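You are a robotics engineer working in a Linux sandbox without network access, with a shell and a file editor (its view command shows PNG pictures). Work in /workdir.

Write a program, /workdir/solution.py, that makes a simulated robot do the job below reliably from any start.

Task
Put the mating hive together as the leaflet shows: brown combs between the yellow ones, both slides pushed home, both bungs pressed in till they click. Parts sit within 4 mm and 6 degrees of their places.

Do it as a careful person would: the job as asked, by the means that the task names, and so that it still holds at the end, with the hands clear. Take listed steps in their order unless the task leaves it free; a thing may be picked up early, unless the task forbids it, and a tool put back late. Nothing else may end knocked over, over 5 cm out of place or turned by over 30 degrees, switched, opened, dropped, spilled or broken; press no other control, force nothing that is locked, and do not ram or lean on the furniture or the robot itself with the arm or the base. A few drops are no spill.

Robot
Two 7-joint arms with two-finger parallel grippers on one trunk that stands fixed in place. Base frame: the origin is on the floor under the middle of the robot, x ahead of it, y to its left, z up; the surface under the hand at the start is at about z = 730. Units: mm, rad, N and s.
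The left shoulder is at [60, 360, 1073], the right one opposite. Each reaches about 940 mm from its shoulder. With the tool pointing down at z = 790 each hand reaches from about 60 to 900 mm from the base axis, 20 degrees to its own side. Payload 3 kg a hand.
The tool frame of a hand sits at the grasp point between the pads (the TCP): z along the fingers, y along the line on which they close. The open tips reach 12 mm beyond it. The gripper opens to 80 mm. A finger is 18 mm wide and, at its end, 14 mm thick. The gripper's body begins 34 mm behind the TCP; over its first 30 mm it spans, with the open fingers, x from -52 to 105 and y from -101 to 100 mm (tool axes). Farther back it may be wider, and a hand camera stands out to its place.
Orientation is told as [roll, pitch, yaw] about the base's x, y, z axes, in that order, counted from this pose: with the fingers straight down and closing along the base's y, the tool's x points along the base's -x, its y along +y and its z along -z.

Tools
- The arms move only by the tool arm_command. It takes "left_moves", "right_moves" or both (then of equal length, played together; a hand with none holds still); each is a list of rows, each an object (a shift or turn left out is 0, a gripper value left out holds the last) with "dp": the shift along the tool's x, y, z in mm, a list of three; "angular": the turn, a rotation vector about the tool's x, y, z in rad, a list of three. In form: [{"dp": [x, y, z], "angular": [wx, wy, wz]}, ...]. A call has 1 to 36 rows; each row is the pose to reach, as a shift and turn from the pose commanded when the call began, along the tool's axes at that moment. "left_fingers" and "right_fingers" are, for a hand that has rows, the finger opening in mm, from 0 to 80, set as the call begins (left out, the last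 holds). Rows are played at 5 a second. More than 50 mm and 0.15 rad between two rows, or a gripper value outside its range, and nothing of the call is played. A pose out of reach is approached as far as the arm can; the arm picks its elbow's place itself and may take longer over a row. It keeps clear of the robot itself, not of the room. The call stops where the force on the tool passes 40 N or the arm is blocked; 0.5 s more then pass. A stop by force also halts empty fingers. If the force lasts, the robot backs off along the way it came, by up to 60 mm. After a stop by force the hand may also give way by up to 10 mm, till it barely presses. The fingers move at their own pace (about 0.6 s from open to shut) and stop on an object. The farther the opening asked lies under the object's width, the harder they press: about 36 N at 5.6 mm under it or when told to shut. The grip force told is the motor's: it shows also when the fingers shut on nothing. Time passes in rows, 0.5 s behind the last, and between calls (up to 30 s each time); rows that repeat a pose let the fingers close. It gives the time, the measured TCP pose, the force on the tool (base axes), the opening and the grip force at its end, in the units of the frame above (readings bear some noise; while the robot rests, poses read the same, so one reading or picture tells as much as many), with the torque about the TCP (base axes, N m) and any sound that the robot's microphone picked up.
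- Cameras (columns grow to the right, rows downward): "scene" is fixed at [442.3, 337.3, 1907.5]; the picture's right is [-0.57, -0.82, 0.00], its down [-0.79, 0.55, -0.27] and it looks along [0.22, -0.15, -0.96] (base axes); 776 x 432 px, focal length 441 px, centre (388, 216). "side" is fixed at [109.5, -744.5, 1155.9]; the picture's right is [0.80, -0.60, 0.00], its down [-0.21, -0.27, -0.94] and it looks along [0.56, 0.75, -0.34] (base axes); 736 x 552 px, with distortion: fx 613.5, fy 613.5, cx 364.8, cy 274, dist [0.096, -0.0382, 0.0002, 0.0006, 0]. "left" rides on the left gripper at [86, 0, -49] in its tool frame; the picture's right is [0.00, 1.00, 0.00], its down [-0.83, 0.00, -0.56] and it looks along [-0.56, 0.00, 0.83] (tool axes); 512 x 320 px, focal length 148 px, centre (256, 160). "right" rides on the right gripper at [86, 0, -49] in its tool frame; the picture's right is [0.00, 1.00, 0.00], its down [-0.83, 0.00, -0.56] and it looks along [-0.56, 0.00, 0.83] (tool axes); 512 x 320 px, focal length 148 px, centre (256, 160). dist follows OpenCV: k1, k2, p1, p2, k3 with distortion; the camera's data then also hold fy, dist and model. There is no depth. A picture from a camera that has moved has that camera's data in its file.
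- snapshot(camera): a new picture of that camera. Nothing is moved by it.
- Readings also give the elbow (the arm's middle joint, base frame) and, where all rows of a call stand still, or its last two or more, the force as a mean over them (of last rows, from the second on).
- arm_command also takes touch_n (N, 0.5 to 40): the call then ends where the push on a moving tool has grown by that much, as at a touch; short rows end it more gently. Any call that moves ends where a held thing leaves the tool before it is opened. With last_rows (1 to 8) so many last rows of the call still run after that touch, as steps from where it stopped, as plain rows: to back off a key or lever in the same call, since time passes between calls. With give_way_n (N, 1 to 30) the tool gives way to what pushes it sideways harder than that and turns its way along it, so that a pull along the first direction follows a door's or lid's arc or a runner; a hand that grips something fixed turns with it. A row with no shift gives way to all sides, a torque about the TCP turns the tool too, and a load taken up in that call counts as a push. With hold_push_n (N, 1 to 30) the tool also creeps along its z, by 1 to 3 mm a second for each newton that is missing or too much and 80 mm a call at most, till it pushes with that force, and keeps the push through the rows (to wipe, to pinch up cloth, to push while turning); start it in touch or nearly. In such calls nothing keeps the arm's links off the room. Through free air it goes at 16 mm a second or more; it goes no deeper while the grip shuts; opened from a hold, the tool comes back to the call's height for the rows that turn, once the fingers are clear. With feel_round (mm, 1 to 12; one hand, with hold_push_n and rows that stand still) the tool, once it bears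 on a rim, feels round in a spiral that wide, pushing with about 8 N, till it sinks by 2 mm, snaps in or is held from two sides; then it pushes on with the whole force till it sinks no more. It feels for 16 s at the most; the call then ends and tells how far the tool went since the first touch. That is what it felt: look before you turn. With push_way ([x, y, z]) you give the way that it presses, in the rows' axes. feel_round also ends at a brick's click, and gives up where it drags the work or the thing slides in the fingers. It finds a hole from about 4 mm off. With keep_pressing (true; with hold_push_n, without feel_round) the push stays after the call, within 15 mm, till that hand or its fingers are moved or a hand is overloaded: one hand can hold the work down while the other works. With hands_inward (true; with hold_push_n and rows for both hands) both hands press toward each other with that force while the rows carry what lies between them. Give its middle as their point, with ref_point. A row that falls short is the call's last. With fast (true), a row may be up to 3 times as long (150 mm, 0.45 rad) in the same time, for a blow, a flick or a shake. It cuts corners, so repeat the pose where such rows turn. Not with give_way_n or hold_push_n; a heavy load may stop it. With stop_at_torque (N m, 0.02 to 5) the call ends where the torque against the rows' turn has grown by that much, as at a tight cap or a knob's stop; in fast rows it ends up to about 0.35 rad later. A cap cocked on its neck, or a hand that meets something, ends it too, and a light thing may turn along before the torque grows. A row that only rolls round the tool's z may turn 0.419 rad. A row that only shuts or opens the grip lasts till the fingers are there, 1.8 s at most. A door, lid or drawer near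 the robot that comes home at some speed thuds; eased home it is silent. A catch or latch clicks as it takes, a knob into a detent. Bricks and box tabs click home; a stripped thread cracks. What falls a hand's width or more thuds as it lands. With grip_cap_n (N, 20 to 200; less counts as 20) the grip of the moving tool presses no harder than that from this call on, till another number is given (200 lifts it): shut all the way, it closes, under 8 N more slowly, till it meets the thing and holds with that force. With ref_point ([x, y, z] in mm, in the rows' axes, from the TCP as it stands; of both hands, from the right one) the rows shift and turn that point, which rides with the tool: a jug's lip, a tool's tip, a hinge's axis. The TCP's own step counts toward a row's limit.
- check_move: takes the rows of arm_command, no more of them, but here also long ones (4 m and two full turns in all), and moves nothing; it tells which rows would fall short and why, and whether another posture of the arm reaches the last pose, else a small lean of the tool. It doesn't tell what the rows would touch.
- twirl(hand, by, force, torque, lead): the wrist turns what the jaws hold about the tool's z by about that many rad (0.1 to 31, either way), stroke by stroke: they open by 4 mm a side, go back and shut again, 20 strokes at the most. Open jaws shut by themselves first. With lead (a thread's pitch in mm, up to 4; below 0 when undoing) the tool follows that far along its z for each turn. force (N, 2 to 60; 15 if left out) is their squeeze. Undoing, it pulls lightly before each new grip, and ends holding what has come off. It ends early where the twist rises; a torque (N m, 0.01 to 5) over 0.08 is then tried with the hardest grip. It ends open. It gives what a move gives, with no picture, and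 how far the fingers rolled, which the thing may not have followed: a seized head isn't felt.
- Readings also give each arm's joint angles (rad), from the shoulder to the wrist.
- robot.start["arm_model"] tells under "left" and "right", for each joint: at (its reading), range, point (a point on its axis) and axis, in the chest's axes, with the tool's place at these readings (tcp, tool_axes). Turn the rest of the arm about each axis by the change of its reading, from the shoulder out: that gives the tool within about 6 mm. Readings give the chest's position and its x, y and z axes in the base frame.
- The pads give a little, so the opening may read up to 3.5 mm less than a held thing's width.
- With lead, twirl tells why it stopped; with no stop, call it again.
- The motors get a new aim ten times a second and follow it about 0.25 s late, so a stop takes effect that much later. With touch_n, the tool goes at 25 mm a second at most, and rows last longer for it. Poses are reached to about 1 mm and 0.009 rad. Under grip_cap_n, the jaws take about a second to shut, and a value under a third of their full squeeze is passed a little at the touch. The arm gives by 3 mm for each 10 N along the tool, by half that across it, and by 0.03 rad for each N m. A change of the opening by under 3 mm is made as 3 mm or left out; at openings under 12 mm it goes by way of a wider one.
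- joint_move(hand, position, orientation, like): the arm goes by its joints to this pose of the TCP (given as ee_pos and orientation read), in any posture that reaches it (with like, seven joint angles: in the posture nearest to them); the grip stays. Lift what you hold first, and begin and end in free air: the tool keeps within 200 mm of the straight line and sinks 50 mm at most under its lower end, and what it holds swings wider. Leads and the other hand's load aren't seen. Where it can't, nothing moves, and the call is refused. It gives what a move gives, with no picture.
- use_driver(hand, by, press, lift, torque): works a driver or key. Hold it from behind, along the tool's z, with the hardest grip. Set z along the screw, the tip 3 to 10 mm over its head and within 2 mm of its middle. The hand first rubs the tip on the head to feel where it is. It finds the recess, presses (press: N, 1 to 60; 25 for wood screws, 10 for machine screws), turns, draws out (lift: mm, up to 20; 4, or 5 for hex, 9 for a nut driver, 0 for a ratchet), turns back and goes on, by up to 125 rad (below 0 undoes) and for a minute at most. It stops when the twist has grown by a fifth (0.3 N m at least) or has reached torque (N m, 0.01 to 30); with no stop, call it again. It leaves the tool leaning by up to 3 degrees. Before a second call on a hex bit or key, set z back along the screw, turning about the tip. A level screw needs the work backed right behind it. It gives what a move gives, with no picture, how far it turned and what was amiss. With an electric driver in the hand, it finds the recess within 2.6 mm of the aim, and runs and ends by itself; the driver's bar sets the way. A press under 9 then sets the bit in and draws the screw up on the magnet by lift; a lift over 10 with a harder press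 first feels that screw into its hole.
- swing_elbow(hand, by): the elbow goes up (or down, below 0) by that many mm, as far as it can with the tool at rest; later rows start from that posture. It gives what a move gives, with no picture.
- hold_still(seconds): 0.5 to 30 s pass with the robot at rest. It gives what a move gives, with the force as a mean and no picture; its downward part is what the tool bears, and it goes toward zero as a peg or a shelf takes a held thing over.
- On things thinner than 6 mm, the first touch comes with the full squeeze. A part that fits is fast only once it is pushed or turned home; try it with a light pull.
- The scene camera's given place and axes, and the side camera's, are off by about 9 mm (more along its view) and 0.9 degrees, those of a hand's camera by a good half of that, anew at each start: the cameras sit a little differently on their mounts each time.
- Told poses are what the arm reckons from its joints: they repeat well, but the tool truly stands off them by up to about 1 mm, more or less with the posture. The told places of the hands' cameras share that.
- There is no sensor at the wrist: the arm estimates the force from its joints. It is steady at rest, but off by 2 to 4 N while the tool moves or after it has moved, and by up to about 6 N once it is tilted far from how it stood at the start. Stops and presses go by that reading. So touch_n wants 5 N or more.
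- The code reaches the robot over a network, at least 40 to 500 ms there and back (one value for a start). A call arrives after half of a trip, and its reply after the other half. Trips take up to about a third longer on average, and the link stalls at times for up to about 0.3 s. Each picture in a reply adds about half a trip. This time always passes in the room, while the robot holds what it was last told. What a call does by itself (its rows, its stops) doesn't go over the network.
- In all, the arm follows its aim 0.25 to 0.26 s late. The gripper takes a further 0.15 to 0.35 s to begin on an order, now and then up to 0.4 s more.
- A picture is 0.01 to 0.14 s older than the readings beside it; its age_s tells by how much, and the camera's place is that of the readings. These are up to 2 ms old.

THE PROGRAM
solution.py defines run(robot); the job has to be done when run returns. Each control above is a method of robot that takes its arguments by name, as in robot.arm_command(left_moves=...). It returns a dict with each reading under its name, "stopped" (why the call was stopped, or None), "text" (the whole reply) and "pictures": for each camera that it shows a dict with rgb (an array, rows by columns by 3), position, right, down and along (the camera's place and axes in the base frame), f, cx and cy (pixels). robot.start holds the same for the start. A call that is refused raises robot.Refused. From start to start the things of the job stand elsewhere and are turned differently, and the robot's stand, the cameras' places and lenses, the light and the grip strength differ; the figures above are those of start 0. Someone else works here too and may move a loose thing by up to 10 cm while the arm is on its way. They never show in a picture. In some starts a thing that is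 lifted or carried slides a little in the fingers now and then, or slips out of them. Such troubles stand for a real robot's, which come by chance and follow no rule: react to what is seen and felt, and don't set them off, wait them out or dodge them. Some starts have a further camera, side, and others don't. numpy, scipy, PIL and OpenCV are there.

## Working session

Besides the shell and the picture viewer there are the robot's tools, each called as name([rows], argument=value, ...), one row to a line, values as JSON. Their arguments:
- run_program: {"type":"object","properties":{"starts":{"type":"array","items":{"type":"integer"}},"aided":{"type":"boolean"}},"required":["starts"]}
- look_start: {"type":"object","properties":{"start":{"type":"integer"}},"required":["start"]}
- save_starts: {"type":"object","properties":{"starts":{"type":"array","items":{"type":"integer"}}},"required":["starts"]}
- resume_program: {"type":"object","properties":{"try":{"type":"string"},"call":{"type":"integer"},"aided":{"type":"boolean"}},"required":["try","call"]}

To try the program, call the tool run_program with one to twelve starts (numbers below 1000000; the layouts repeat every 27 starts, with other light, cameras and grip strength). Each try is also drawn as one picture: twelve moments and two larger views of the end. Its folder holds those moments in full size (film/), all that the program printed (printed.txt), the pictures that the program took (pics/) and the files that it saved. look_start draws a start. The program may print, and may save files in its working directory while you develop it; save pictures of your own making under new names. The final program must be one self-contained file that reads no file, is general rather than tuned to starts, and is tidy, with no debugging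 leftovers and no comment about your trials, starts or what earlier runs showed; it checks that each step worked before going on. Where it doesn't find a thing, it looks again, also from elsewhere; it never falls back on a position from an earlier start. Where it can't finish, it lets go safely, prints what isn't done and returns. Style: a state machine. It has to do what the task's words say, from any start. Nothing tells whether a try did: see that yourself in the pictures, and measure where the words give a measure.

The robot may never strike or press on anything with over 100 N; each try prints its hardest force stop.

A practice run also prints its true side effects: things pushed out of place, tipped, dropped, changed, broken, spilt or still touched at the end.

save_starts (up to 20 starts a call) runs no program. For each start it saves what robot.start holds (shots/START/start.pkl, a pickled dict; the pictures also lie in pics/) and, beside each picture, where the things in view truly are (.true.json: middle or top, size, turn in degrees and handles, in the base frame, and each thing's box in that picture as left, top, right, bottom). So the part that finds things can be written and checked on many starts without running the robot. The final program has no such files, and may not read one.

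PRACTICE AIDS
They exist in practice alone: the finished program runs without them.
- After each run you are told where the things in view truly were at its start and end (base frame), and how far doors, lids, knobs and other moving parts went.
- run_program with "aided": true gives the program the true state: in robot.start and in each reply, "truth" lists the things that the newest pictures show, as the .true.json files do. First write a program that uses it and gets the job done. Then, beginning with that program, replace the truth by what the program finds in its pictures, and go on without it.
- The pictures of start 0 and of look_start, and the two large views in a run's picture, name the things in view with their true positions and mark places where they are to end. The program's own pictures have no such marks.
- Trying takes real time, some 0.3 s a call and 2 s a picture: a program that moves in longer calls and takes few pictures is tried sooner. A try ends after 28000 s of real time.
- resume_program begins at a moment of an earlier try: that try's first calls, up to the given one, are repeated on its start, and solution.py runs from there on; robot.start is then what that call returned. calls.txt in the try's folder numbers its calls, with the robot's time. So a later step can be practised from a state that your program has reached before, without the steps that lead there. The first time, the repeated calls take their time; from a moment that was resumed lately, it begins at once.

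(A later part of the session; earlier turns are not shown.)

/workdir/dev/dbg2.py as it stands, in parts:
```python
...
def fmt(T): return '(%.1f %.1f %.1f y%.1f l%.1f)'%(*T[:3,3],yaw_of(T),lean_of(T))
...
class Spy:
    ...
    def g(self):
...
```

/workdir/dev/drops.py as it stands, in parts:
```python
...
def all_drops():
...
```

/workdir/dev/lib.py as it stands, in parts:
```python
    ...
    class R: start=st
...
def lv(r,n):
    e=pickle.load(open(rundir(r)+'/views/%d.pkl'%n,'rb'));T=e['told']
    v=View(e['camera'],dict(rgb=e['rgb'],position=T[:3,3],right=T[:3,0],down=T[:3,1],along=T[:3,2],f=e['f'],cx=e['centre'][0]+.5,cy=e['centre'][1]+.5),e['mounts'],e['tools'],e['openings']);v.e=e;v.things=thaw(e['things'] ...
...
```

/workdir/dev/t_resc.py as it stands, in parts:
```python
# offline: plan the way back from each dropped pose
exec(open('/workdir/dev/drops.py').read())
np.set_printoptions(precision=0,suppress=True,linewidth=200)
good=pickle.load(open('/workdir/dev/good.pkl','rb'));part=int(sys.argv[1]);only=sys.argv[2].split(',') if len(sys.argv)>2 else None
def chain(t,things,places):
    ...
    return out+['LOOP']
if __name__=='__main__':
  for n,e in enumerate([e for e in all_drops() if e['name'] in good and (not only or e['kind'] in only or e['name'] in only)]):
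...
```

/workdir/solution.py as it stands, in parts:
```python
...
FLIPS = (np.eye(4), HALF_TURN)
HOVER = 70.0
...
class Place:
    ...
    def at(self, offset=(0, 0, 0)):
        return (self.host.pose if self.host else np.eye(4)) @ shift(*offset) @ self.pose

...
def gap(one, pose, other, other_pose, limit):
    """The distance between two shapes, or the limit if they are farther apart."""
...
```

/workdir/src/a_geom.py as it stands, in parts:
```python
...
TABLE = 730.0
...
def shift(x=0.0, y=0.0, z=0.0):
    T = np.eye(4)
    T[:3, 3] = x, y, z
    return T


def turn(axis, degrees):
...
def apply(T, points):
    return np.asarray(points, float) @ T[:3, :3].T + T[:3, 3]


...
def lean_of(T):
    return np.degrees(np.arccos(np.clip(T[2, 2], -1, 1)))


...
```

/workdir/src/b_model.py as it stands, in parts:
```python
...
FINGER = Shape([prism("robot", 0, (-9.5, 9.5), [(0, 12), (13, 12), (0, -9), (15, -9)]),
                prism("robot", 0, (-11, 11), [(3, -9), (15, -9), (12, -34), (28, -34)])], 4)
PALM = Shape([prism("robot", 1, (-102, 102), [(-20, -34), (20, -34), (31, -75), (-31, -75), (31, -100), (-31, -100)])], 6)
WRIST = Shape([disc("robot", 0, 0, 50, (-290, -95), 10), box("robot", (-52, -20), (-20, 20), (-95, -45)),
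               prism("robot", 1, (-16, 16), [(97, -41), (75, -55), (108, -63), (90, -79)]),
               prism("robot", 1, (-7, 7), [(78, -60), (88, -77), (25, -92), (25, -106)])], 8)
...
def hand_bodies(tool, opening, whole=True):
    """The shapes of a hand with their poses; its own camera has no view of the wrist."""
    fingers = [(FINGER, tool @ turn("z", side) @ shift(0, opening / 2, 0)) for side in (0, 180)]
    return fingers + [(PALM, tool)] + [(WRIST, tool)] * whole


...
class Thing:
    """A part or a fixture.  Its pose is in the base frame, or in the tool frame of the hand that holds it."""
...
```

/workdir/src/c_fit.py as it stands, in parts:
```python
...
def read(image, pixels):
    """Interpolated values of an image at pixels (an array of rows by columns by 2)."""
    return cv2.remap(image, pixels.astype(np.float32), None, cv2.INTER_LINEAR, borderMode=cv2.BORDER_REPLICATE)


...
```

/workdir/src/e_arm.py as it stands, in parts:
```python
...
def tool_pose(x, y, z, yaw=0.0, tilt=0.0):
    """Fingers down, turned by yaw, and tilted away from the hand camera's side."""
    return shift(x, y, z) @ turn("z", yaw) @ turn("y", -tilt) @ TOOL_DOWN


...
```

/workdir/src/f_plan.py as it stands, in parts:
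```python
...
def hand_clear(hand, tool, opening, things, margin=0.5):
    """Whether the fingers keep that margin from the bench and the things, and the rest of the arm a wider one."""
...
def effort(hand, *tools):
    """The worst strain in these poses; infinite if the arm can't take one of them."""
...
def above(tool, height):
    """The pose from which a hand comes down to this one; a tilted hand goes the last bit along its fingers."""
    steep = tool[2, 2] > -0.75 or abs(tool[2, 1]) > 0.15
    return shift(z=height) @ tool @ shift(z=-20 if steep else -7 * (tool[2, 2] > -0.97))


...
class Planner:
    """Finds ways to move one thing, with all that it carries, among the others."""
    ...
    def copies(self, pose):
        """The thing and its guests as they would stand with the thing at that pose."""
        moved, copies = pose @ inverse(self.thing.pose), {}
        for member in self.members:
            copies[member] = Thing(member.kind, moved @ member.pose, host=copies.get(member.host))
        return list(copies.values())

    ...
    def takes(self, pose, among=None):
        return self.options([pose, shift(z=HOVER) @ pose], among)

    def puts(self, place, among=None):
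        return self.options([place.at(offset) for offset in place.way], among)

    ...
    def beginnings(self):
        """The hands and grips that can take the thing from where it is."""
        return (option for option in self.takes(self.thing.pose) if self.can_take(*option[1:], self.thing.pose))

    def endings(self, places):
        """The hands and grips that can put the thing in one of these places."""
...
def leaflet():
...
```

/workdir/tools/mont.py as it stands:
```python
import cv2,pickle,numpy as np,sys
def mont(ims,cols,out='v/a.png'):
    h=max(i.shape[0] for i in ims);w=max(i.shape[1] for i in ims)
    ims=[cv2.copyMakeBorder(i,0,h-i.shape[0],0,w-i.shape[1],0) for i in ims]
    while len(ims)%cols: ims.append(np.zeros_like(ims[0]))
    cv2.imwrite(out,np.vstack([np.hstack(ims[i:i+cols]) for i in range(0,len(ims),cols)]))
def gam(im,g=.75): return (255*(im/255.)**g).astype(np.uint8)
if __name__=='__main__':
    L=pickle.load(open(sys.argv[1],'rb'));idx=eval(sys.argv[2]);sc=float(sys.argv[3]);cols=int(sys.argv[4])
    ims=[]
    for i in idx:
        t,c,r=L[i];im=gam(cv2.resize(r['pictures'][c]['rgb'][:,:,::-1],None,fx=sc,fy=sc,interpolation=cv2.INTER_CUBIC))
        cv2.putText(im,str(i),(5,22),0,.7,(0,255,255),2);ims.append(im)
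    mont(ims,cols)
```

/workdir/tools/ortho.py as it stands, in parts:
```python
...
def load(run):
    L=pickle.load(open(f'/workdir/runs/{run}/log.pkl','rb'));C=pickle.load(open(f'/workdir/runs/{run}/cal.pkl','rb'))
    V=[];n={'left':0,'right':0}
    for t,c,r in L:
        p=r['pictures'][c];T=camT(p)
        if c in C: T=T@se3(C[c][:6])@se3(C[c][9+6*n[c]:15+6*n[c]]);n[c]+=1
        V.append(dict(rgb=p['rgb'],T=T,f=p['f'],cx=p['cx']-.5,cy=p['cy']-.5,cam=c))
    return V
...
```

```bash
cd /workdir && export OMP_NUM_THREADS=1 && time dev/tp 2>&1 | tail -40
```

```text
0 flR22~1.0 Pl28 gaL15 B[gr]l(760,10,-80) roR-20 4s/1
1 B[fl]l(834,19,-115) B[fl]l(810,20,-95) flR22~0.7 Pr28 gaL25 B[gr]l(770,10,-80) roR10~1.0 7s/1
2 B[fl]l(870,-10,180) B[fl]r(830,-10,-95) relay[fl]l(601,0) flR22~1.1 Pr28 B[ga]r(820,0,-90) gaL5 B[gr]r(730,-10,-90) pull30@0(-60,0) roR10 48s/20
3 B[fl]l(891,44,180) B[fl]l(899,18,-140) B[fl]r(830,-10,-90) flL22~0.9 Pl16 flipr gaL55~0.7 B[gr]r(730,-10,-90) pull20@0(-19,0) roR-30 10s/1
4 flR22~0.7 Pr28 gaL5~1.2 B[gr]l(730,30,-95) crL-10~0.6 roR10~0.7 4s/1
5 B[fl]r(860,-100,-65) B[fl]r(820,-80,-90) Pl28 gaL35~0.7 B[gr]r(750,-90,-100) crL-10~0.6 roR-20~0.6 7s/1
6 flR22~0.9 Pr28 gaL25~0.9 B[gr]r(740,10,-100) roR10~0.7 4s/1
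7 B[fl]l(890,30,180) B[fl]l(810,20,-100) flR22~0.5 Pr28 B[ga]l(810,30,-90) gaL15 B[gr]l(770,10,-80) pull30@0(-66,-45) roR-30 10s/2
8 relay[fl]l(601,0) flR22~1.1 Pr28 B[ga]r(820,-20,-90) gaL35 B[gr]r(740,-30,-95) roR-10~0.9 7s/2
9 Pl28 flipr gaL45 B[gr]r(730,-70,-90) pull20@0(-79,7) roR0 7s/2
10 B[fl]l(860,26,-120) B[fl]r(820,30,-100) flR22~0.6 Pr28 B[ga]l(830,-10,-85) gaL25 B[gr]r(790,0,-85) coL10~0.5 roR-30~0.7 13s/4
11 B[fl]l(840,30,-105) flR22~0.5 Pr28 B[ga]r(840,-10,-90) gaL45~0.9 B[gr]l(730,20,-90) roR-30~1.3 12s/4
12 flL22~0.6 Pl28 B[ga]r(850,-80,-80) relay[ga]r(609,33) flipl gaL55 B[gr]r(710,-50,-85) roR-20 48s/39
13 Pr28 flipr gaL35~0.9 B[gr]l(730,70,-90) pull20@0(-66,-45) roR10 8s/2
14 Pr28 B[ga]l(820,60,-90) relay[ga]l(609,33) flipl gaL55 B[gr]l(730,10,-90) pull20@-70(-33,-94) roR-30 52s/43
15 flL22~0.9 Pl16 B[ga]r(850,-50,-85) flipr gaL55~0.7 B[gr]r(750,-60,-85) roR-10 60s/52
16 flR22~1.3 Pr16 gaL15 B[gr]l(740,0,-95) pull20@0(-39,0) roR-10~1.1 4s/1
17 B[fl]l(890,10,175) B[fl]l(889,10,-135) B[fl]r(820,0,-90) flL22~1.3 Pl16 B[ga]r(810,20,-95) relay[ga]r(623,19) flipl gaL55~0.9 B[gr]l(750,-30,-95) pull10@-69(-39,-2) roR-30 68s/55
18 flR22~1.1 Pr16 relay[ga]l(608,32) gaL35 B[gr]l(730,-10,-90) pull38@0(-79,0) roR10 5s/1
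19 flL22~1.0 Pl16 flipr gaL35 B[gr]r(730,10,-90) pull10@-70(-39,-4) roR-30 6s/1
20 flL22~2.0 Pl28 flipr gaL45 B[gr]l(730,-10,-90) pull30@-69(-79,6) roR-30~0.6 7s/2
21 flR22~0.8 Pl28 B[ga]l(840,-10,-85) gaL-70~0.9 B[gr]l(730,-30,-90) pull30@0(-29,-52) roR-20~1.1 9s/4
22 flR22~1.3 Pl28 relay[ga]r(609,33) flipl gaL55 B[gr]l(730,-10,-90) pull20@0(-19,0) roR-30~0.5 9s/3
23 flR22~0.7 Pr28 relay[ga]l(608,32) gaL35 B[gr]l(730,70,-90) pull38@-69(-99,0) roR-30 4s/1
24 flR22~0.8 Pr28 B[ga]l(830,-10,-85) gaL25 B[gr]r(730,-20,-90) roR-30~0.7 8s/3
25 flR22~1.1 Pl28 gaL25 B[gr]l(730,-10,-90) pull30@0(-79,2) roR10 5s/1
26 B[fl]r(850,-20,-90) flL22~0.7 Pl16 B[ga]r(840,-20,-80) gaL15 B[gr]l(780,-30,-105) buR15~0.9 pull20@70(-104,-58) roR10 13s/7
real	3m56.220s
user	7m18.766s
sys	0m3.915s
```

```bash
cd /workdir && cat dev/drops.py dev/lib.py | head -80; dev/tr
```

```text
exec(open('/workdir/dev/lib.py').read())
def all_drops():
    out=[]
    for d in sorted(glob.glob('/workdir/runs/029*')):
        seen=[]
        for i,e in enumerate(pickle.load(open(d+'/drops.pkl','rb'))):
            r=d.split('/')[-1];v=lv(r,e['views'][0]);known=[t.middle for t in v.things if t.kind==e['kind']]+[c for k,c in seen if k==e['kind']]
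            u=max(e['truth'],key=lambda u:min([np.linalg.norm(np.array(u['centre'])-m) for m in known]+[999]))
            e.update(run=r,i=i,true=u,name='%s.%d'%(r[9:],i),earlier=list(seen));seen.append((e['kind'],np.array(u['centre'])));out.append(e)
    return out
def crop_at(im,px,sc,w=150,h=120):
    im=cv2.copyMakeBorder(im,999,999,999,999,0);x,y=(np.clip(px,0,(512,320))*sc+999).astype(int);return np.ascontiguousarray(im[y-h:y+h,x-w:x+w])
import sys,pickle,time,glob,json,os
sys.path.insert(0,'/workdir/tools')
for _f in sorted(glob.glob('/workdir/src/[a-y]*.py')): exec(compile(open(_f).read(),_f,'exec'))
from mont import mont,gam
def fmt(T): return '(%.1f %.1f %.1f y%.1f l%.1f)'%(*T[:3,3],yaw_of(T),lean_of(T))
KIND={'hive body':'body','floor slide':'floor','entrance slide':'gate','queen grid':'grid','syrup feeder':'feeder','foundation frame':'foundation','comb frame':'comb','crown board':'crown','hive roof':'roof','cork bung':'bung','slotted block':'block','frame rack':'rack'}
def from_truth(L):
    out=[]
    for t in L:
        if t['name'] not in KIND: continue
        k=KIND[t['name']];R=turn('z',t['yaw'])@turn('y',-t['tilt'] if k=='gate' and t['tilt']<5 else t['tilt'] if k=='grid' else 0)
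        if k=='gate' and t['tilt']>5: R=turn('z',t['yaw'])@turn('y',t['tilt']*(1 if t['tilt']>80 else -1))
        out.append(Thing(k,shift(*t['centre'])@R@shift(*-SHAPES[k].middle)))
    return out
def truth(s):
    T={}
    for f in sorted(glob.glob(f'/workdir/shots/{s%27}/pics/*.true.json')):
        for t in json.load(open(f))['things']: T[(t['name'],tuple(t['centre']))]=t
    return from_truth(T.values())
def load_views(path,keep_mounts=False):
    L=pickle.load(open(path,'rb'));m={c:np.eye(4) for c in HANDS+('scene',)};V=[]
    for e in L:
        T=e['told'];v=View(e['camera'],dict(rgb=e['rgb'],position=T[:3,3],right=T[:3,0],down=T[:3,1],along=T[:3,2],f=e['f'],cx=e['centre'][0]+.5,cy=e['centre'][1]+.5),e['mounts'] if keep_mounts else m,e['tools'],e['openings']);v.e=e;V.append(v)
    return V
def start_views(s):
    st=pickle.load(open(f'/workdir/shots/{s}/start.pkl','rb'))
    class R: start=st
    a=Arms(R)
    return [View(c,st['pictures'][c],a.mounts,{h:a.tool(h) for h in HANDS},{h:80 for h in HANDS}) for c in('left','right','scene')]
def overlay(view,groups,sc=3,crop=None):
    im=gam(cv2.resize(np.clip(view.rgb,0,255).astype('u1')[:,:,::-1],None,fx=sc,fy=sc,interpolation=cv2.INTER_CUBIC))
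    allp=[]
    for g in groups:
        if g.view is not view: continue
        px=view.project(apply(view.place(g.thing),g.points))[0];w=g.pull(.8)[1]/g.trust;allp.append(px)
        for p,a in zip(px,w): cv2.circle(im,tuple(np.round(((p+.5)*sc-.5)*16).astype(int)),12,(0,255,0) if a>.4 else (255,0,255),-1,cv2.LINE_AA,4)
    if crop and allp:
        p=np.vstack(allp);a=np.maximum(p.min(0)-crop,0)*sc;b=(p.max(0)+crop)*sc;im=im[int(a[1]):int(b[1]),int(a[0]):int(b[0])]
    return im
def draw(view,things,sc=2,crop=None):
    G=[Edges(view,t,things,2) for t in things];return overlay(view,[g for g in G if len(g.index)],sc,crop)
def thaw(L):
    th=[Thing(k,p,r) for k,p,r,_,_ in L]
    for t,e in zip(th,L): t.host=None if e[3] is None else th[e[3]];t.hand=e[4]
    return th
def rundir(r): return glob.glob('/workdir/runs/%s*'%r)[0] if not os.path.isdir('/workdir/runs/'+r) else '/workdir/runs/'+r
def lv(r,n):
    e=pickle.load(open(rundir(r)+'/views/%d.pkl'%n,'rb'));T=e['told']
    v=View(e['camera'],dict(rgb=e['rgb'],position=T[:3,3],right=T[:3,0],down=T[:3,1],along=T[:3,2],f=e['f'],cx=e['centre'][0]+.5,cy=e['centre'][1]+.5),e['mounts'],e['tools'],e['openings']);v.e=e;v.things=thaw(e['things']);v.n=n;return v
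def job_at(r,n):
    S=pickle.load(open(rundir(r)+'/state/%d.pkl'%n,'rb'));J=Job.__new__(Job);J.bench=Bench();th=J.bench.things=thaw(S['things']);J.steps=leaflet()
    for s,(i,done),c in zip(J.steps,S['steps'],S['clicked']):s.thing=None if i is None else th[i];s.done=done;s.clicked=c
    class A: reply=dict(clock=0)
    J.arms=A;J.step=J.next_step();return J
4.6   bung  [ 788. -129.  874.] 0 0s r w34 t16>15 l0 | DONE
4.7   bung  [665. -73. 741.] 0 0s r w34 t18>15 l0 | DONE
8.7   bung  [ 590. -490.  747.] 93 3s NONE(4)
4.3   comb  [651. 374. 801.] 8 0s l w16 t20>20 l0 | DONE
4.4   comb  [622. 190. 747.] 82 3s NONE(3)
4.5   comb  [652. 453. 801.] 0 0s NONE(0)
8.3   comb  [790.  22. 799.] 83 0s NONE(0)
8.4   comb  [599. 157. 845.] 41 0s r w16 t25>20 l0 | DONE
8.5   comb  [765. 304. 747.] 89 3s NONE(1)
4.2   feede [ 641. -250.  779.] 0 0s r w8 t16>16 l0 | DONE
8.2   feede [ 655. -294.  805.] 0 0s r w8 t8>8 l0 | DONE
4.0   gate  [819. 112. 753.] 68 0s NONE(0)
8.0   gate  [700. -53. 736.] 72 0s NONE(0)
4.1   grid  [ 735. -212.  784.] 90 1s NONE(11)
8.1   grid  [795. -85. 868.] 46 0s l w4 t15>60 l0 | r w4 t10>10 l0 | DONE
20.7  bung  [581. -22. 751.] 93 3s NONE(4)
24.4  bung  [ 535. -161.  741.] 0 0s l w34 t2>0 l0 | DONE
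24.5  bung  [613.  47. 758.] 0 0s l w34 t2>0 l0 | DONE
16.3  comb  [784.  24. 857.] 35 2s l w15 t10>45 l0 | l w16 t10>10 l0 | DONE
16.5  comb  [766. 297. 746.] 90 4s NONE(3)
19.3  comb  [683. 170. 776.] 0 0s l w16 t10>10 l0 | DONE
19.4  comb  [652. 200. 783.] 19 0s NONE(0)
19.5  comb  [610. 360. 846.] 100 4s l w10 t37>60 l82 | r w15 t37>45 l0 | l w16 t10>10 l0 | DONE
20.2  comb  [784.  57. 803.] 82 5s l w15 t8>8 l82 | r w15 t22>60 l0 | l w16 t10>10 l0 | DONE
20.3  comb  [694. 189. 785.] 81 0s l w16 t54>28 l0 | DONE
20.4  comb  [868. 228. 743.] 97 0s NONE(0)
24.2  comb  [592. 202. 800.] 1 0s NONE(0)
24.3  comb  [594. 286. 845.] 40 0s l w16 t24>20 l0 | DONE
19.2  feede [793. -69. 799.] 89 0s NONE(0)
16.6  found [816. 238. 755.] 97 0s NONE(0)
19.6  found [803.  16. 860.] 36 1s l w15 t11>45 l0 | r w16 t10>10 l0 | DONE
20.5  found [605. 269. 784.] 3 0s l w16 t28>28 l0 | DONE
16.0  gate  [702. -42. 746.] 91 1s NONE(0)
19.0  gate  [804.  54. 761.] 90 0s NONE(0)
20.0  gate  [ 618. -199.  743.] 90 0s l w15 t35>55 l0 | DONE
24.0  gate  [ 656. -145.  737.] 64 1s l w60 t27>50 l14 | l w15 t45>45 l0 | DONE
16.1  grid  [783. -85. 868.] 41 0s r w4 t5>45 l0 | r w4 t0>0 l0 | DONE
20.1  grid  [788. -78. 868.] 46 0s l w4 t17>60 l0 | r w4 t10>10 l0 | DONE
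24.1  grid  [821. -15. 751.] 90 0s NONE(0)
```

```bash
cd /workdir && cat > dev/t_none.py <<'EOF'
exec(open('/workdir/dev/drops.py').read())
np.set_printoptions(precision=0,suppress=True,linewidth=200)
good=pickle.load(open('/workdir/dev/good.pkl','rb'))
def case(name):
    e=next(e for e in all_drops() if e['name']==name)
    things=[t for t in lv(e['run'],e['views'][0]).things if t.kind!='floor'];t=Thing(e['kind'],good[name]);things.append(t)
    if t.kind=='bung': t.pose=min((t.pose@turn('z',a) for a in range(0,180,2)),key=lambda p:abs(p[2,1]))
    step=next(s for s in leaflet() if s.kind==t.kind);host=next(u for u in things if u.kind==step.host)
    return e,t,things,step.places(host)
def why(hand,tool,opening,things):
    for shape,pose in hand_bodies(tool,opening):
        room=.5 if shape is FINGER else 3;nm={id(FINGER):'finger',id(PALM):'palm',id(WRIST):'wrist'}[id(shape)]
        if apply(pose,shape.corners)[:,2].min()<TABLE+room:return nm+'-table'
        for t in things:
            if gap(shape,pose,t.shape,t.pose,room)<room:return nm+'-'+t.kind
    return None if hand_clear(hand,tool,opening,things) else 'arm'
def why_shaft(hand,tool,opening,things):
    for p in [tool]+[above(tool,z) for z in (2,10,20,40,HOVER,110)]:
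        w=why(hand,p,opening,things)
        if w:return w
if __name__=='__main__':
  for name in sys.argv[1].split(','):
    e,t,things,places=case(name);P=Planner(t,things);R=Planner(t,things,True)
    print('==',name,t.kind,fmt(t.pose),'x-axis',t.pose[:3,0].round(2)*10,'y',t.pose[:3,1]*10,'z',t.pose[:3,2]*10)
    for p in (P,R):print('  takes',Counter(why_shaft(h,t.pose@g.pose,g.opening,things) for c,h,g in p.takes(t.pose)))
    B=list(R.beginnings());print('  begin',[(h[0],g.width,int(180-lean_of(t.pose@g.pose)),int(180-lean_of(g.pose))) for c,h,g in B])
    if not B:continue
    for nm,rests in (('rests',list(itertools.islice(P.rests(places),36))),):
        print('  ',nm,len(rests),Counter(why_shaft(h,pl.at()@g.pose,g.opening,R.others+R.copies(pl.at())) for pl in rests for c,h,g in R.puts(pl,B)))
        E=list(R.endings(rests[:12]));print('   endings',[(h[0],g.width,int(180-lean_of(g.pose))) for c,h,g in E])
        mid=list(itertools.islice(R.rests(rests),60));print('   mid',len(mid),Counter(why_shaft(h,pl.at()@g.pose,g.opening,R.others+R.copies(pl.at())) for pl in mid for c,h,g in R.puts(pl,B)))
EOF
OMP_NUM_THREADS=1 python dev/t_none.py 8.7,20.7,4.4,8.5,16.5,4.1,4.5,24.2,19.4,8.0,16.0,20.4,16.6
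```

```text
== 8.7 bung (600.3 -491.0 747.5 y-171.4 l94.1) x-axis [-1. -0. 10.] y [-0. 10.  0.] z [-10.  -0.  -1.]
  takes Counter()
  takes Counter({None: 4})
  begin [('r', 33.6, 27, 122), ('r', 33.6, 40, 135), ('r', 33.6, 50, 145), ('r', 33.6, 27, 122)]
   rests 36 Counter()
   endings [('l', 33.6, 38), ('l', 33.6, 38), ('l', 33.6, 48), ('l', 33.6, 48), ('r', 33.6, 38), ('l', 33.6, 38), ('r', 33.6, 38), ('l', 33.6, 48), ('r', 33.6, 48), ('l', 33.6, 38), ('r', 33.6, 38), ('r', 33.6, 38), ('l', 33.6, 48), ('r', 33.6, 48), ('r', 33.6, 38), ('l', 33.6, 38), ('r', 33.6, 38), ('l', 33.6, 48), ('r', 33.6, 48), ('r', 33.6, 38), ('l', 33.6, 38), ('r', 33.6, 38), ('l', 33.6, 48), ('r', 33.6, 48), ('r', 33.6, 38), ('l', 33.6, 38), ('l', 33.6, 48), ('r', 33.6, 48), ('r', 33.6, 38), ('l', 33.6, 38), ('l', 33.6, 48), ('r', 33.6, 48), ('l', 33.6, 38), ('r', 33.6, 38), ('l', 33.6, 48), ('r', 33.6, 48), ('l', 33.6, 38), ('r', 33.6, 38), ('l', 33.6, 48), ('r', 33.6, 48), ('l', 33.6, 38), ('l', 33.6, 48), ('r', 33.6, 48), ('l', 33.6, 38), ('l', 33.6, 48), ('r', 33.6, 48), ('r', 33.6, 48), ('r', 33.6, 48)]
   mid 0 Counter()
== 20.7 bung (590.9 -22.5 751.7 y176.1 l93.4) x-axis [-1.  0. 10.] y [ 1. 10. -0.] z [-10.   1.  -1.]
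  takes Counter()
  takes Counter({'arm': 4, None: 4, 'wrist-body': 2})
  begin [('l', 33.6, 18, 75), ('l', 33.6, 18, 75), ('r', 33.6, 18, 75), ('r', 33.6, 18, 75)]
   rests 36 Counter()
   endings [('l', 33.6, 38), ('r', 33.6, 38), ('l', 33.6, 38), ('r', 33.6, 38), ('l', 33.6, 48), ('r', 33.6, 48), ('l', 33.6, 48), ('r', 33.6, 48), ('r', 33.6, 38), ('l', 33.6, 38), ('l', 33.6, 38), ('r', 33.6, 38), ('r', 33.6, 48), ('l', 33.6, 48), ('l', 33.6, 48), ('r', 33.6, 48), ('r', 33.6, 38), ('r', 33.6, 48), ('l', 33.6, 38), ('l', 33.6, 38), ('r', 33.6, 38), ('l', 33.6, 48), ('l', 33.6, 48), ('r', 33.6, 48), ('r', 33.6, 38), ('r', 33.6, 48), ('l', 33.6, 38), ('l', 33.6, 38), ('r', 33.6, 38), ('l', 33.6, 48), ('l', 33.6, 48), ('r', 33.6, 48), ('r', 33.6, 38), ('r', 33.6, 48), ('l', 33.6, 38), ('l', 33.6, 38), ('r', 33.6, 38), ('l', 33.6, 48), ('l', 33.6, 48), ('r', 33.6, 48), ('r', 33.6, 38), ('r', 33.6, 48), ('l', 33.6, 38), ('l', 33.6, 48), ('r', 33.6, 38), ('r', 33.6, 48), ('l', 33.6, 38), ('l', 33.6, 48)]
   mid 0 Counter()
== 4.4 comb (665.8 194.3 736.5 y-130.5 l81.6) x-axis [ -1.  -2. -10.] y [  1. -10.   1.] z [-10.  -1.   1.]
  takes Counter()
  takes Counter({'finger-table': 4, None: 3, 'wrist-comb': 2, 'wrist-foundation': 1})
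  begin [('l', 10, 29, 89), ('l', 10, 29, 89), ('l', 10, 38, 89)]
   rests 36 Counter()
   endings [('l', 15.4, 0), ('r', 15.4, 0), ('l', 15.4, 14), ('l', 15.4, 30), ('r', 15.4, 14), ('r', 15.4, 29), ('r', 15.4, 44), ('l', 15.4, 45), ('l', 15.4, 14), ('r', 15.4, 14), ('l', 15.4, 30), ('l', 15.4, 14), ('r', 15.4, 29), ('r', 15.4, 14), ('l', 15.4, 29), ('l', 15.4, 29), ('r', 15.4, 30), ('r', 15.4, 30), ('l', 15.4, 14), ('r', 15.4, 14), ('l', 15.4, 0), ('r', 15.4, 0), ('l', 15.4, 0), ('r', 15.4, 0), ('l', 15.4, 29), ('l', 15.4, 29), ('r', 15.4, 30), ('r', 15.4, 30), ('l', 15.4, 15), ('r', 15.4, 14), ('r', 15.4, 14), ('l', 15.4, 14), ('r', 15.4, 15), ('l', 15.4, 14), ('l', 15.4, 14), ('r', 15.4, 14), ('l', 15.4, 44), ('l', 15.4, 44), ('r', 15.4, 45), ('r', 15.4, 45), ('l', 15.4, 59), ('l', 15.4, 59), ('r', 15.4, 59), ('r', 15.4, 59), ('r', 15.4, 0), ('r', 15.4, 59), ('r', 15.4, 0), ('r', 15.4, 15), ('r', 15.4, 0), ('l', 15.4, 0), ('l', 15.4, 14), ('l', 15.4, 30), ('l', 15.4, 30), ('l', 15.4, 14), ('l', 15.4, 59), ('l', 15.4, 0), ('l', 15.4, 0), ('l', 15.4, 14), ('l', 15.4, 15), ('r', 15.4, 14), ('r', 15.4, 14), ('r', 15.4, 14), ('r', 15.4, 29), ('r', 15.4, 29), ('r', 15.4, 44), ('l', 15.4, 45), ('l', 15.4, 59), ('l', 15.4, 59), ('r', 15.4, 60), ('l', 15.4, 60)]
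   mid 60 Counter()
== 8.5 comb (759.5 259.4 746.0 y-148.0 l90.9) x-axis [ -0.  -0. -10.] y [-10.   1.   0.] z [ 1. 10. -0.]
  takes Counter()
  takes Counter({'palm-rack': 2, 'finger-crown': 2, None: 1, 'wrist-crown': 1})
  begin [('l', 10, 31, 89)]
   rests 36 Counter()
   endings [('l', 15.4, 0), ('r', 15.4, 0), ('l', 15.4, 14), ('l', 15.4, 30), ('r', 15.4, 14), ('r', 15.4, 29), ('r', 15.4, 44), ('l', 15.4, 45), ('l', 15.4, 14), ('r', 15.4, 14), ('l', 15.4, 30), ('l', 15.4, 14), ('r', 15.4, 29), ('r', 15.4, 14), ('l', 15.4, 29), ('l', 15.4, 29), ('r', 15.4, 30), ('r', 15.4, 30), ('l', 15.4, 14), ('r', 15.4, 14), ('l', 15.4, 0), ('r', 15.4, 0), ('l', 15.4, 0), ('r', 15.4, 0), ('l', 15.4, 29), ('l', 15.4, 29), ('r', 15.4, 30), ('r', 15.4, 30), ('l', 15.4, 15), ('r', 15.4, 14), ('r', 15.4, 14), ('l', 15.4, 14), ('r', 15.4, 15), ('l', 15.4, 14), ('l', 15.4, 14), ('r', 15.4, 14), ('l', 15.4, 44), ('l', 15.4, 44), ('r', 15.4, 45), ('r', 15.4, 45), ('r', 15.4, 59), ('r', 15.4, 59), ('r', 15.4, 60), ('r', 15.4, 0), ('r', 15.4, 0), ('r', 15.4, 15), ('r', 15.4, 0), ('l', 15.4, 0), ('l', 15.4, 14), ('l', 15.4, 59), ('l', 15.4, 30), ('l', 15.4, 59), ('l', 15.4, 0), ('l', 15.4, 0), ('l', 15.4, 14), ('l', 15.4, 15), ('r', 15.4, 14), ('r', 15.4, 14), ('r', 15.4, 14), ('r', 15.4, 29), ('l', 15.4, 30), ('l', 15.4, 14), ('r', 15.4, 29), ('r', 15.4, 44), ('l', 15.4, 45), ('r', 15.4, 59), ('r', 15.4, 59), ('r', 15.4, 59), ('l', 15.4, 59), ('l', 15.4, 60)]
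   mid 60 Counter()
== 16.5 comb (722.6 286.5 743.0 y66.1 l89.3) x-axis [  0.   0. -10.] y [-2. 10.  0.] z [10.  2.  0.]
  takes Counter()
  takes Counter({None: 3, 'finger-crown': 3, 'wrist-crown': 1, 'wrist-comb': 1})
  begin [('l', 10, 19, 90), ('l', 10, 29, 90), ('l', 10, 19, 90)]
   rests 36 Counter()
   endings [('l', 15.4, 0), ('r', 15.4, 0), ('l', 15.4, 14), ('l', 15.4, 30), ('r', 15.4, 14), ('r', 15.4, 29), ('r', 15.4, 44), ('l', 15.4, 45), ('l', 15.4, 14), ('r', 15.4, 14), ('l', 15.4, 30), ('l', 15.4, 14), ('r', 15.4, 29), ('r', 15.4, 14), ('l', 15.4, 29), ('l', 15.4, 29), ('r', 15.4, 30), ('r', 15.4, 30), ('l', 15.4, 14), ('r', 15.4, 14), ('l', 15.4, 0), ('r', 15.4, 0), ('l', 15.4, 0), ('r', 15.4, 0), ('l', 15.4, 29), ('l', 15.4, 29), ('r', 15.4, 30), ('r', 15.4, 30), ('l', 15.4, 15), ('r', 15.4, 14), ('r', 15.4, 14), ('l', 15.4, 14), ('r', 15.4, 15), ('l', 15.4, 14), ('l', 15.4, 14), ('r', 15.4, 14), ('l', 15.4, 44), ('l', 15.4, 44), ('r', 15.4, 45), ('r', 15.4, 45), ('r', 15.4, 59), ('r', 15.4, 60), ('r', 15.4, 0), ('r', 15.4, 15), ('r', 15.4, 0), ('l', 15.4, 0), ('l', 15.4, 14), ('l', 15.4, 59), ('l', 15.4, 30), ('l', 15.4, 59), ('l', 15.4, 0), ('l', 15.4, 14), ('l', 15.4, 15), ('r', 15.4, 14), ('r', 15.4, 14), ('r', 15.4, 14), ('r', 15.4, 29), ('l', 15.4, 30), ('l', 15.4, 14), ('r', 15.4, 0), ('l', 15.4, 0), ('r', 15.4, 29), ('r', 15.4, 44), ('l', 15.4, 45), ('r', 15.4, 59), ('r', 15.4, 59), ('l', 15.4, 59), ('l', 15.4, 60)]
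   mid 60 Counter()
== 4.1 grid (733.2 -160.1 783.3 y-178.5 l89.6) x-axis [-10.  -0.  -0.] y [  0.  -0. -10.] z [  0. -10.   0.]
  takes Counter({'finger-feeder': 2})
  takes Counter({'finger-feeder': 12, None: 11, 'finger-body': 9, 'palm-body': 1, 'wrist-body': 1})
  begin [('r', 3.8, 0, 90), ('r', 3.8, 14, 75), ('r', 3.8, 15, 105), ('r', 3.8, 14, 75), ('r', 3.8, 29, 60), ('r', 3.8, 29, 60), ('r', 3.8, 0, 90), ('r', 3.8, 0, 90), ('r', 3.8, 14, 75), ('r', 3.8, 14, 75), ('r', 3.8, 0, 90)]
   rests 4 Counter()
   endings [('l', 3.8, 0), ('l', 3.8, 0), ('r', 3.8, 0), ('r', 3.8, 0), ('l', 3.8, 14), ('l', 3.8, 14), ('r', 3.8, 14), ('r', 3.8, 29), ('r', 3.8, 14), ('l', 3.8, 14), ('l', 3.8, 14), ('l', 3.8, 0), ('l', 3.8, 0), ('r', 3.8, 0), ('r', 3.8, 0), ('r', 3.8, 0), ('r', 3.8, 0), ('l', 3.8, 30), ('l', 3.8, 30), ('l', 3.8, 30), ('l', 3.8, 30), ('l', 3.8, 15), ('l', 3.8, 15), ('r', 3.8, 14), ('r', 3.8, 14), ('l', 3.8, 14), ('l', 3.8, 14), ('r', 3.8, 14), ('r', 3.8, 14), ('r', 3.8, 15), ('r', 3.8, 15), ('r', 3.8, 14), ('r', 3.8, 14), ('l', 3.8, 0), ('l', 3.8, 0), ('l', 3.8, 45), ('l', 3.8, 14), ('l', 3.8, 14), ('r', 3.8, 30), ('l', 3.8, 14), ('l', 3.8, 14), ('l', 3.8, 29), ('l', 3.8, 29), ('l', 3.8, 29), ('l', 3.8, 29), ('r', 3.8, 14), ('r', 3.8, 14), ('l', 3.8, 44), ('r', 3.8, 29), ('r', 3.8, 29), ('r', 3.8, 29), ('r', 3.8, 30), ('r', 3.8, 30), ('r', 3.8, 30)]
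   mid 0 Counter()
== 4.5 comb (651.4 453.4 754.3 y-94.8 l0.1) x-axis [ -1. -10.  -0.] y [10. -1. -0.] z [ 0. -0. 10.]
  takes Counter({'finger-foundation': 21})
  takes Counter({'finger-foundation': 15, 'finger-rack': 4})
  begin []
== 24.2 comb (590.5 201.3 753.8 y-76.1 l0.9) x-axis [  2. -10.   0.] y [10.  2. -0.] z [ 0.  0. 10.]
  takes Counter({'finger-foundation': 46})
  takes Counter({'finger-foundation': 27, 'finger-rack': 16})
  begin []
== 19.4 comb (643.8 188.2 737.7 y74.1 l18.3) x-axis [ 3.  9. -3.] y [-9.  3.  1.] z [2. 3. 9.]
  takes Counter({'finger-foundation': 7, 'finger-rack': 7, 'palm-foundation': 4})
  takes Counter({'finger-foundation': 11, 'finger-rack': 10})
  begin []
== 8.0 gate (678.1 -84.4 734.4 y-126.2 l71.5) x-axis [-2. -3. 10.] y [ 8. -6.  0.] z [5. 8. 3.]
  takes Counter()
  takes Counter({'finger-body': 44, 'palm-body': 7})
  begin []
== 16.0 gate (692.2 -77.8 733.4 y167.0 l90.1) x-axis [ -0.   0. -10.] y [-10.   2.   1.] z [ 2. 10. -0.]
  takes Counter({'finger-body': 12, 'palm-body': 12, 'wrist-body': 2, None: 2})
  takes Counter()
  begin []
== 20.4 comb (835.4 260.5 747.5 y-31.4 l96.7) x-axis [ 1. -1. 10.] y [-7. -7.  0.] z [ 7. -7. -1.]
  takes Counter()
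  takes Counter()
  begin []
== 16.6 foundation (769.7 238.5 761.1 y-59.3 l97.3) x-axis [ 1. -2. 10.] y [ -0. -10.  -2.] z [10. -0. -1.]
  takes Counter()
  takes Counter()
  begin []
```

```bash
cd /workdir && cat > /tmp/t1.py <<'EOF'
__name__='x'
exec(open('/workdir/dev/t_none.py').read())
# map of the best strain against spot and tilt for a tool near the table
for z in (750,840):
  print('z',z)
  for tilt in (30,40,50,60,70):
    print(' tilt',tilt)
    for y in (-320,-160,0,160,320,480):
        row=[]
        for x in range(590,900,50):
            b=[]
            for yaw in range(0,360,15):
                b.append(min(effort('left',tool_pose(x,y,z,yaw,tilt)@f,shift(z=70)@tool_pose(x,y,z,yaw,tilt)@f) for f in FLIPS))
            b=np.array(b);row.append('%2d/%2d'%((b<1).sum(),(b<9).sum()))
        print('   y%4d'%y,' '.join(row))
EOF
OMP_NUM_THREADS=1 python /tmp/t1.py
```

```text
z 750
 tilt 30
   y-320  0/ 2  0/ 0  0/ 0  0/ 0  0/ 0  0/ 0  0/ 0
   y-160 12/12 10/10  8/ 9  4/ 4  0/ 0  0/ 0  0/ 0
   y   0 18/20 16/18 13/14 10/11  9/ 9  2/ 4  0/ 0
   y 160 17/18 18/19 19/20 12/15 10/10  8/10  4/ 5
   y 320 16/18 17/18 18/19 16/18 12/14 10/11  7/ 7
   y 480 17/18 17/19 18/20 15/16 11/13  9/10  6/ 6
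 tilt 40
   y-320  0/ 2  0/ 0  0/ 0  0/ 0  0/ 0  0/ 0  0/ 0
   y-160  8/ 8  6/ 8  5/ 6  2/ 3  0/ 0  0/ 0  0/ 0
   y   0 15/17 10/12 10/10  7/ 9  5/ 6  1/ 2  0/ 0
   y 160 16/17 17/18 12/14  9/10  8/10  5/ 6  1/ 3
   y 320 16/17 16/17 17/18 11/13  9/10  6/ 8  4/ 5
   y 480 15/17 16/17 15/17 11/12  8/10  6/ 7  4/ 5
 tilt 50
   y-320  0/ 2  0/ 0  0/ 0  0/ 0  0/ 0  0/ 0  0/ 0
   y-160  6/ 8  5/ 6  3/ 5  0/ 2  0/ 0  0/ 0  0/ 0
   y   0 10/11  8/ 9  6/ 8  4/ 6  4/ 5  0/ 3  0/ 0
   y 160 16/16 12/14  9/10  8/ 9  4/ 8  4/ 4  0/ 4
   y 320 15/16 15/16 11/12  8/ 9  6/ 7  5/ 6  2/ 4
   y 480 15/16 15/17 10/11  7/10  6/ 7  4/ 6  2/ 4
 tilt 60
   y-320  0/ 0  0/ 0  0/ 0  0/ 0  0/ 0  0/ 0  0/ 0
   y-160  0/ 0  0/ 0  0/ 0  0/ 0  0/ 0  0/ 0  0/ 0
   y   0  0/ 0  0/ 0  0/ 0  0/ 0  0/ 0  0/ 0  0/ 0
   y 160  0/ 0  0/ 0  0/ 0  0/ 0  0/ 0  0/ 0  0/ 0
   y 320  0/ 0  0/ 0  0/ 0  0/ 0  0/ 0  0/ 0  0/ 0
   y 480  0/ 0  0/ 0  0/ 0  0/ 0  0/ 0  0/ 0  0/ 0
 tilt 70
   y-320  0/ 0  0/ 0  0/ 0  0/ 0  0/ 0  0/ 0  0/ 0
   y-160  0/ 0  0/ 0  0/ 0  0/ 0  0/ 0  0/ 0  0/ 0
   y   0  0/ 0  0/ 0  0/ 0  0/ 0  0/ 0  0/ 0  0/ 0
   y 160  0/ 0  0/ 0  0/ 0  0/ 0  0/ 0  0/ 0  0/ 0
   y 320  0/ 0  0/ 0  0/ 0  0/ 0  0/ 0  0/ 0  0/ 0
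   y 480  0/ 0  0/ 0  0/ 0  0/ 0  0/ 0  0/ 0  0/ 0
z 840
 tilt 30
   y-320  6/ 6  0/ 0  0/ 0  0/ 0  0/ 0  0/ 0  0/ 0
   y-160 13/14 12/13 10/10  6/ 6  0/ 0  0/ 0  0/ 0
   y   0 20/21 20/22 14/16 12/13 10/10  6/ 6  0/ 0
   y 160 18/20 19/20 20/21 16/17 14/14 11/11  7/ 7
   y 320 18/19 18/20 19/21 19/22 14/15 12/13  9/ 9
   y 480 18/19 19/20 20/21 16/19 14/14 12/12  8/ 8
 tilt 40
   y-320  5/ 6  0/ 3  0/ 0  0/ 0  0/ 0  0/ 0  0/ 0
   y-160 10/12  8/ 9  8/ 8  6/ 8  0/ 2  0/ 0  0/ 0
   y   0 18/19 13/15 10/12  9/10  7/ 8  6/ 7  0/ 0
   y 160 17/18 18/19 14/16 12/14  8/10  8/10  6/ 6
   y 320 17/18 17/18 18/19 13/15 10/12  8/ 9  7/ 8
   y 480 17/18 17/19 18/19 13/14 10/10  8/10  6/ 6
 tilt 50
   y-320  2/ 6  0/ 3  0/ 0  0/ 0  0/ 0  0/ 0  0/ 0
   y-160  7/ 8  7/ 8  6/ 6  4/ 6  0/ 3  0/ 0  0/ 0
   y   0 12/13 10/12  8/10  7/ 8  5/ 6  3/ 5  0/ 1
   y 160 16/17 14/16 10/12  8/10  8/ 8  6/ 8  4/ 5
   y 320 16/17 16/17 13/14 10/11  8/ 9  6/ 8  5/ 6
   y 480 16/17 16/17 12/13  9/10  8/ 9  6/ 8  4/ 4
 tilt 60
   y-320  0/ 4  0/ 1  0/ 0  0/ 0  0/ 0  0/ 0  0/ 0
   y-160  6/ 6  4/ 5  4/ 4  0/ 4  0/ 1  0/ 0  0/ 0
   y   0  9/11  7/ 8  6/ 6  4/ 6  3/ 5  0/ 4  0/ 1
   y 160 16/16 11/12  8/10  6/ 8  6/ 6  3/ 6  1/ 3
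   y 320 15/16 13/15 10/11  7/ 8  5/ 6  4/ 5  3/ 4
   y 480 15/17 12/14  9/10  7/ 8  5/ 7  3/ 5  2/ 4
 tilt 70
   y-320  0/ 2  0/ 0  0/ 0  0/ 0  0/ 0  0/ 0  0/ 0
   y-160  4/ 6  2/ 4  0/ 3  0/ 2  0/ 0  0/ 0  0/ 0
   y   0  7/ 8  6/ 8  4/ 6  2/ 4  1/ 3  0/ 2  0/ 0
   y 160 11/12  8/10  6/ 7  4/ 6  2/ 4  0/ 4  0/ 2
   y 320 15/16 10/11  8/ 9  6/ 7  4/ 6  2/ 4  0/ 2
   y 480 14/16 10/11  7/ 8  5/ 6  4/ 4  2/ 3  0/ 2
```

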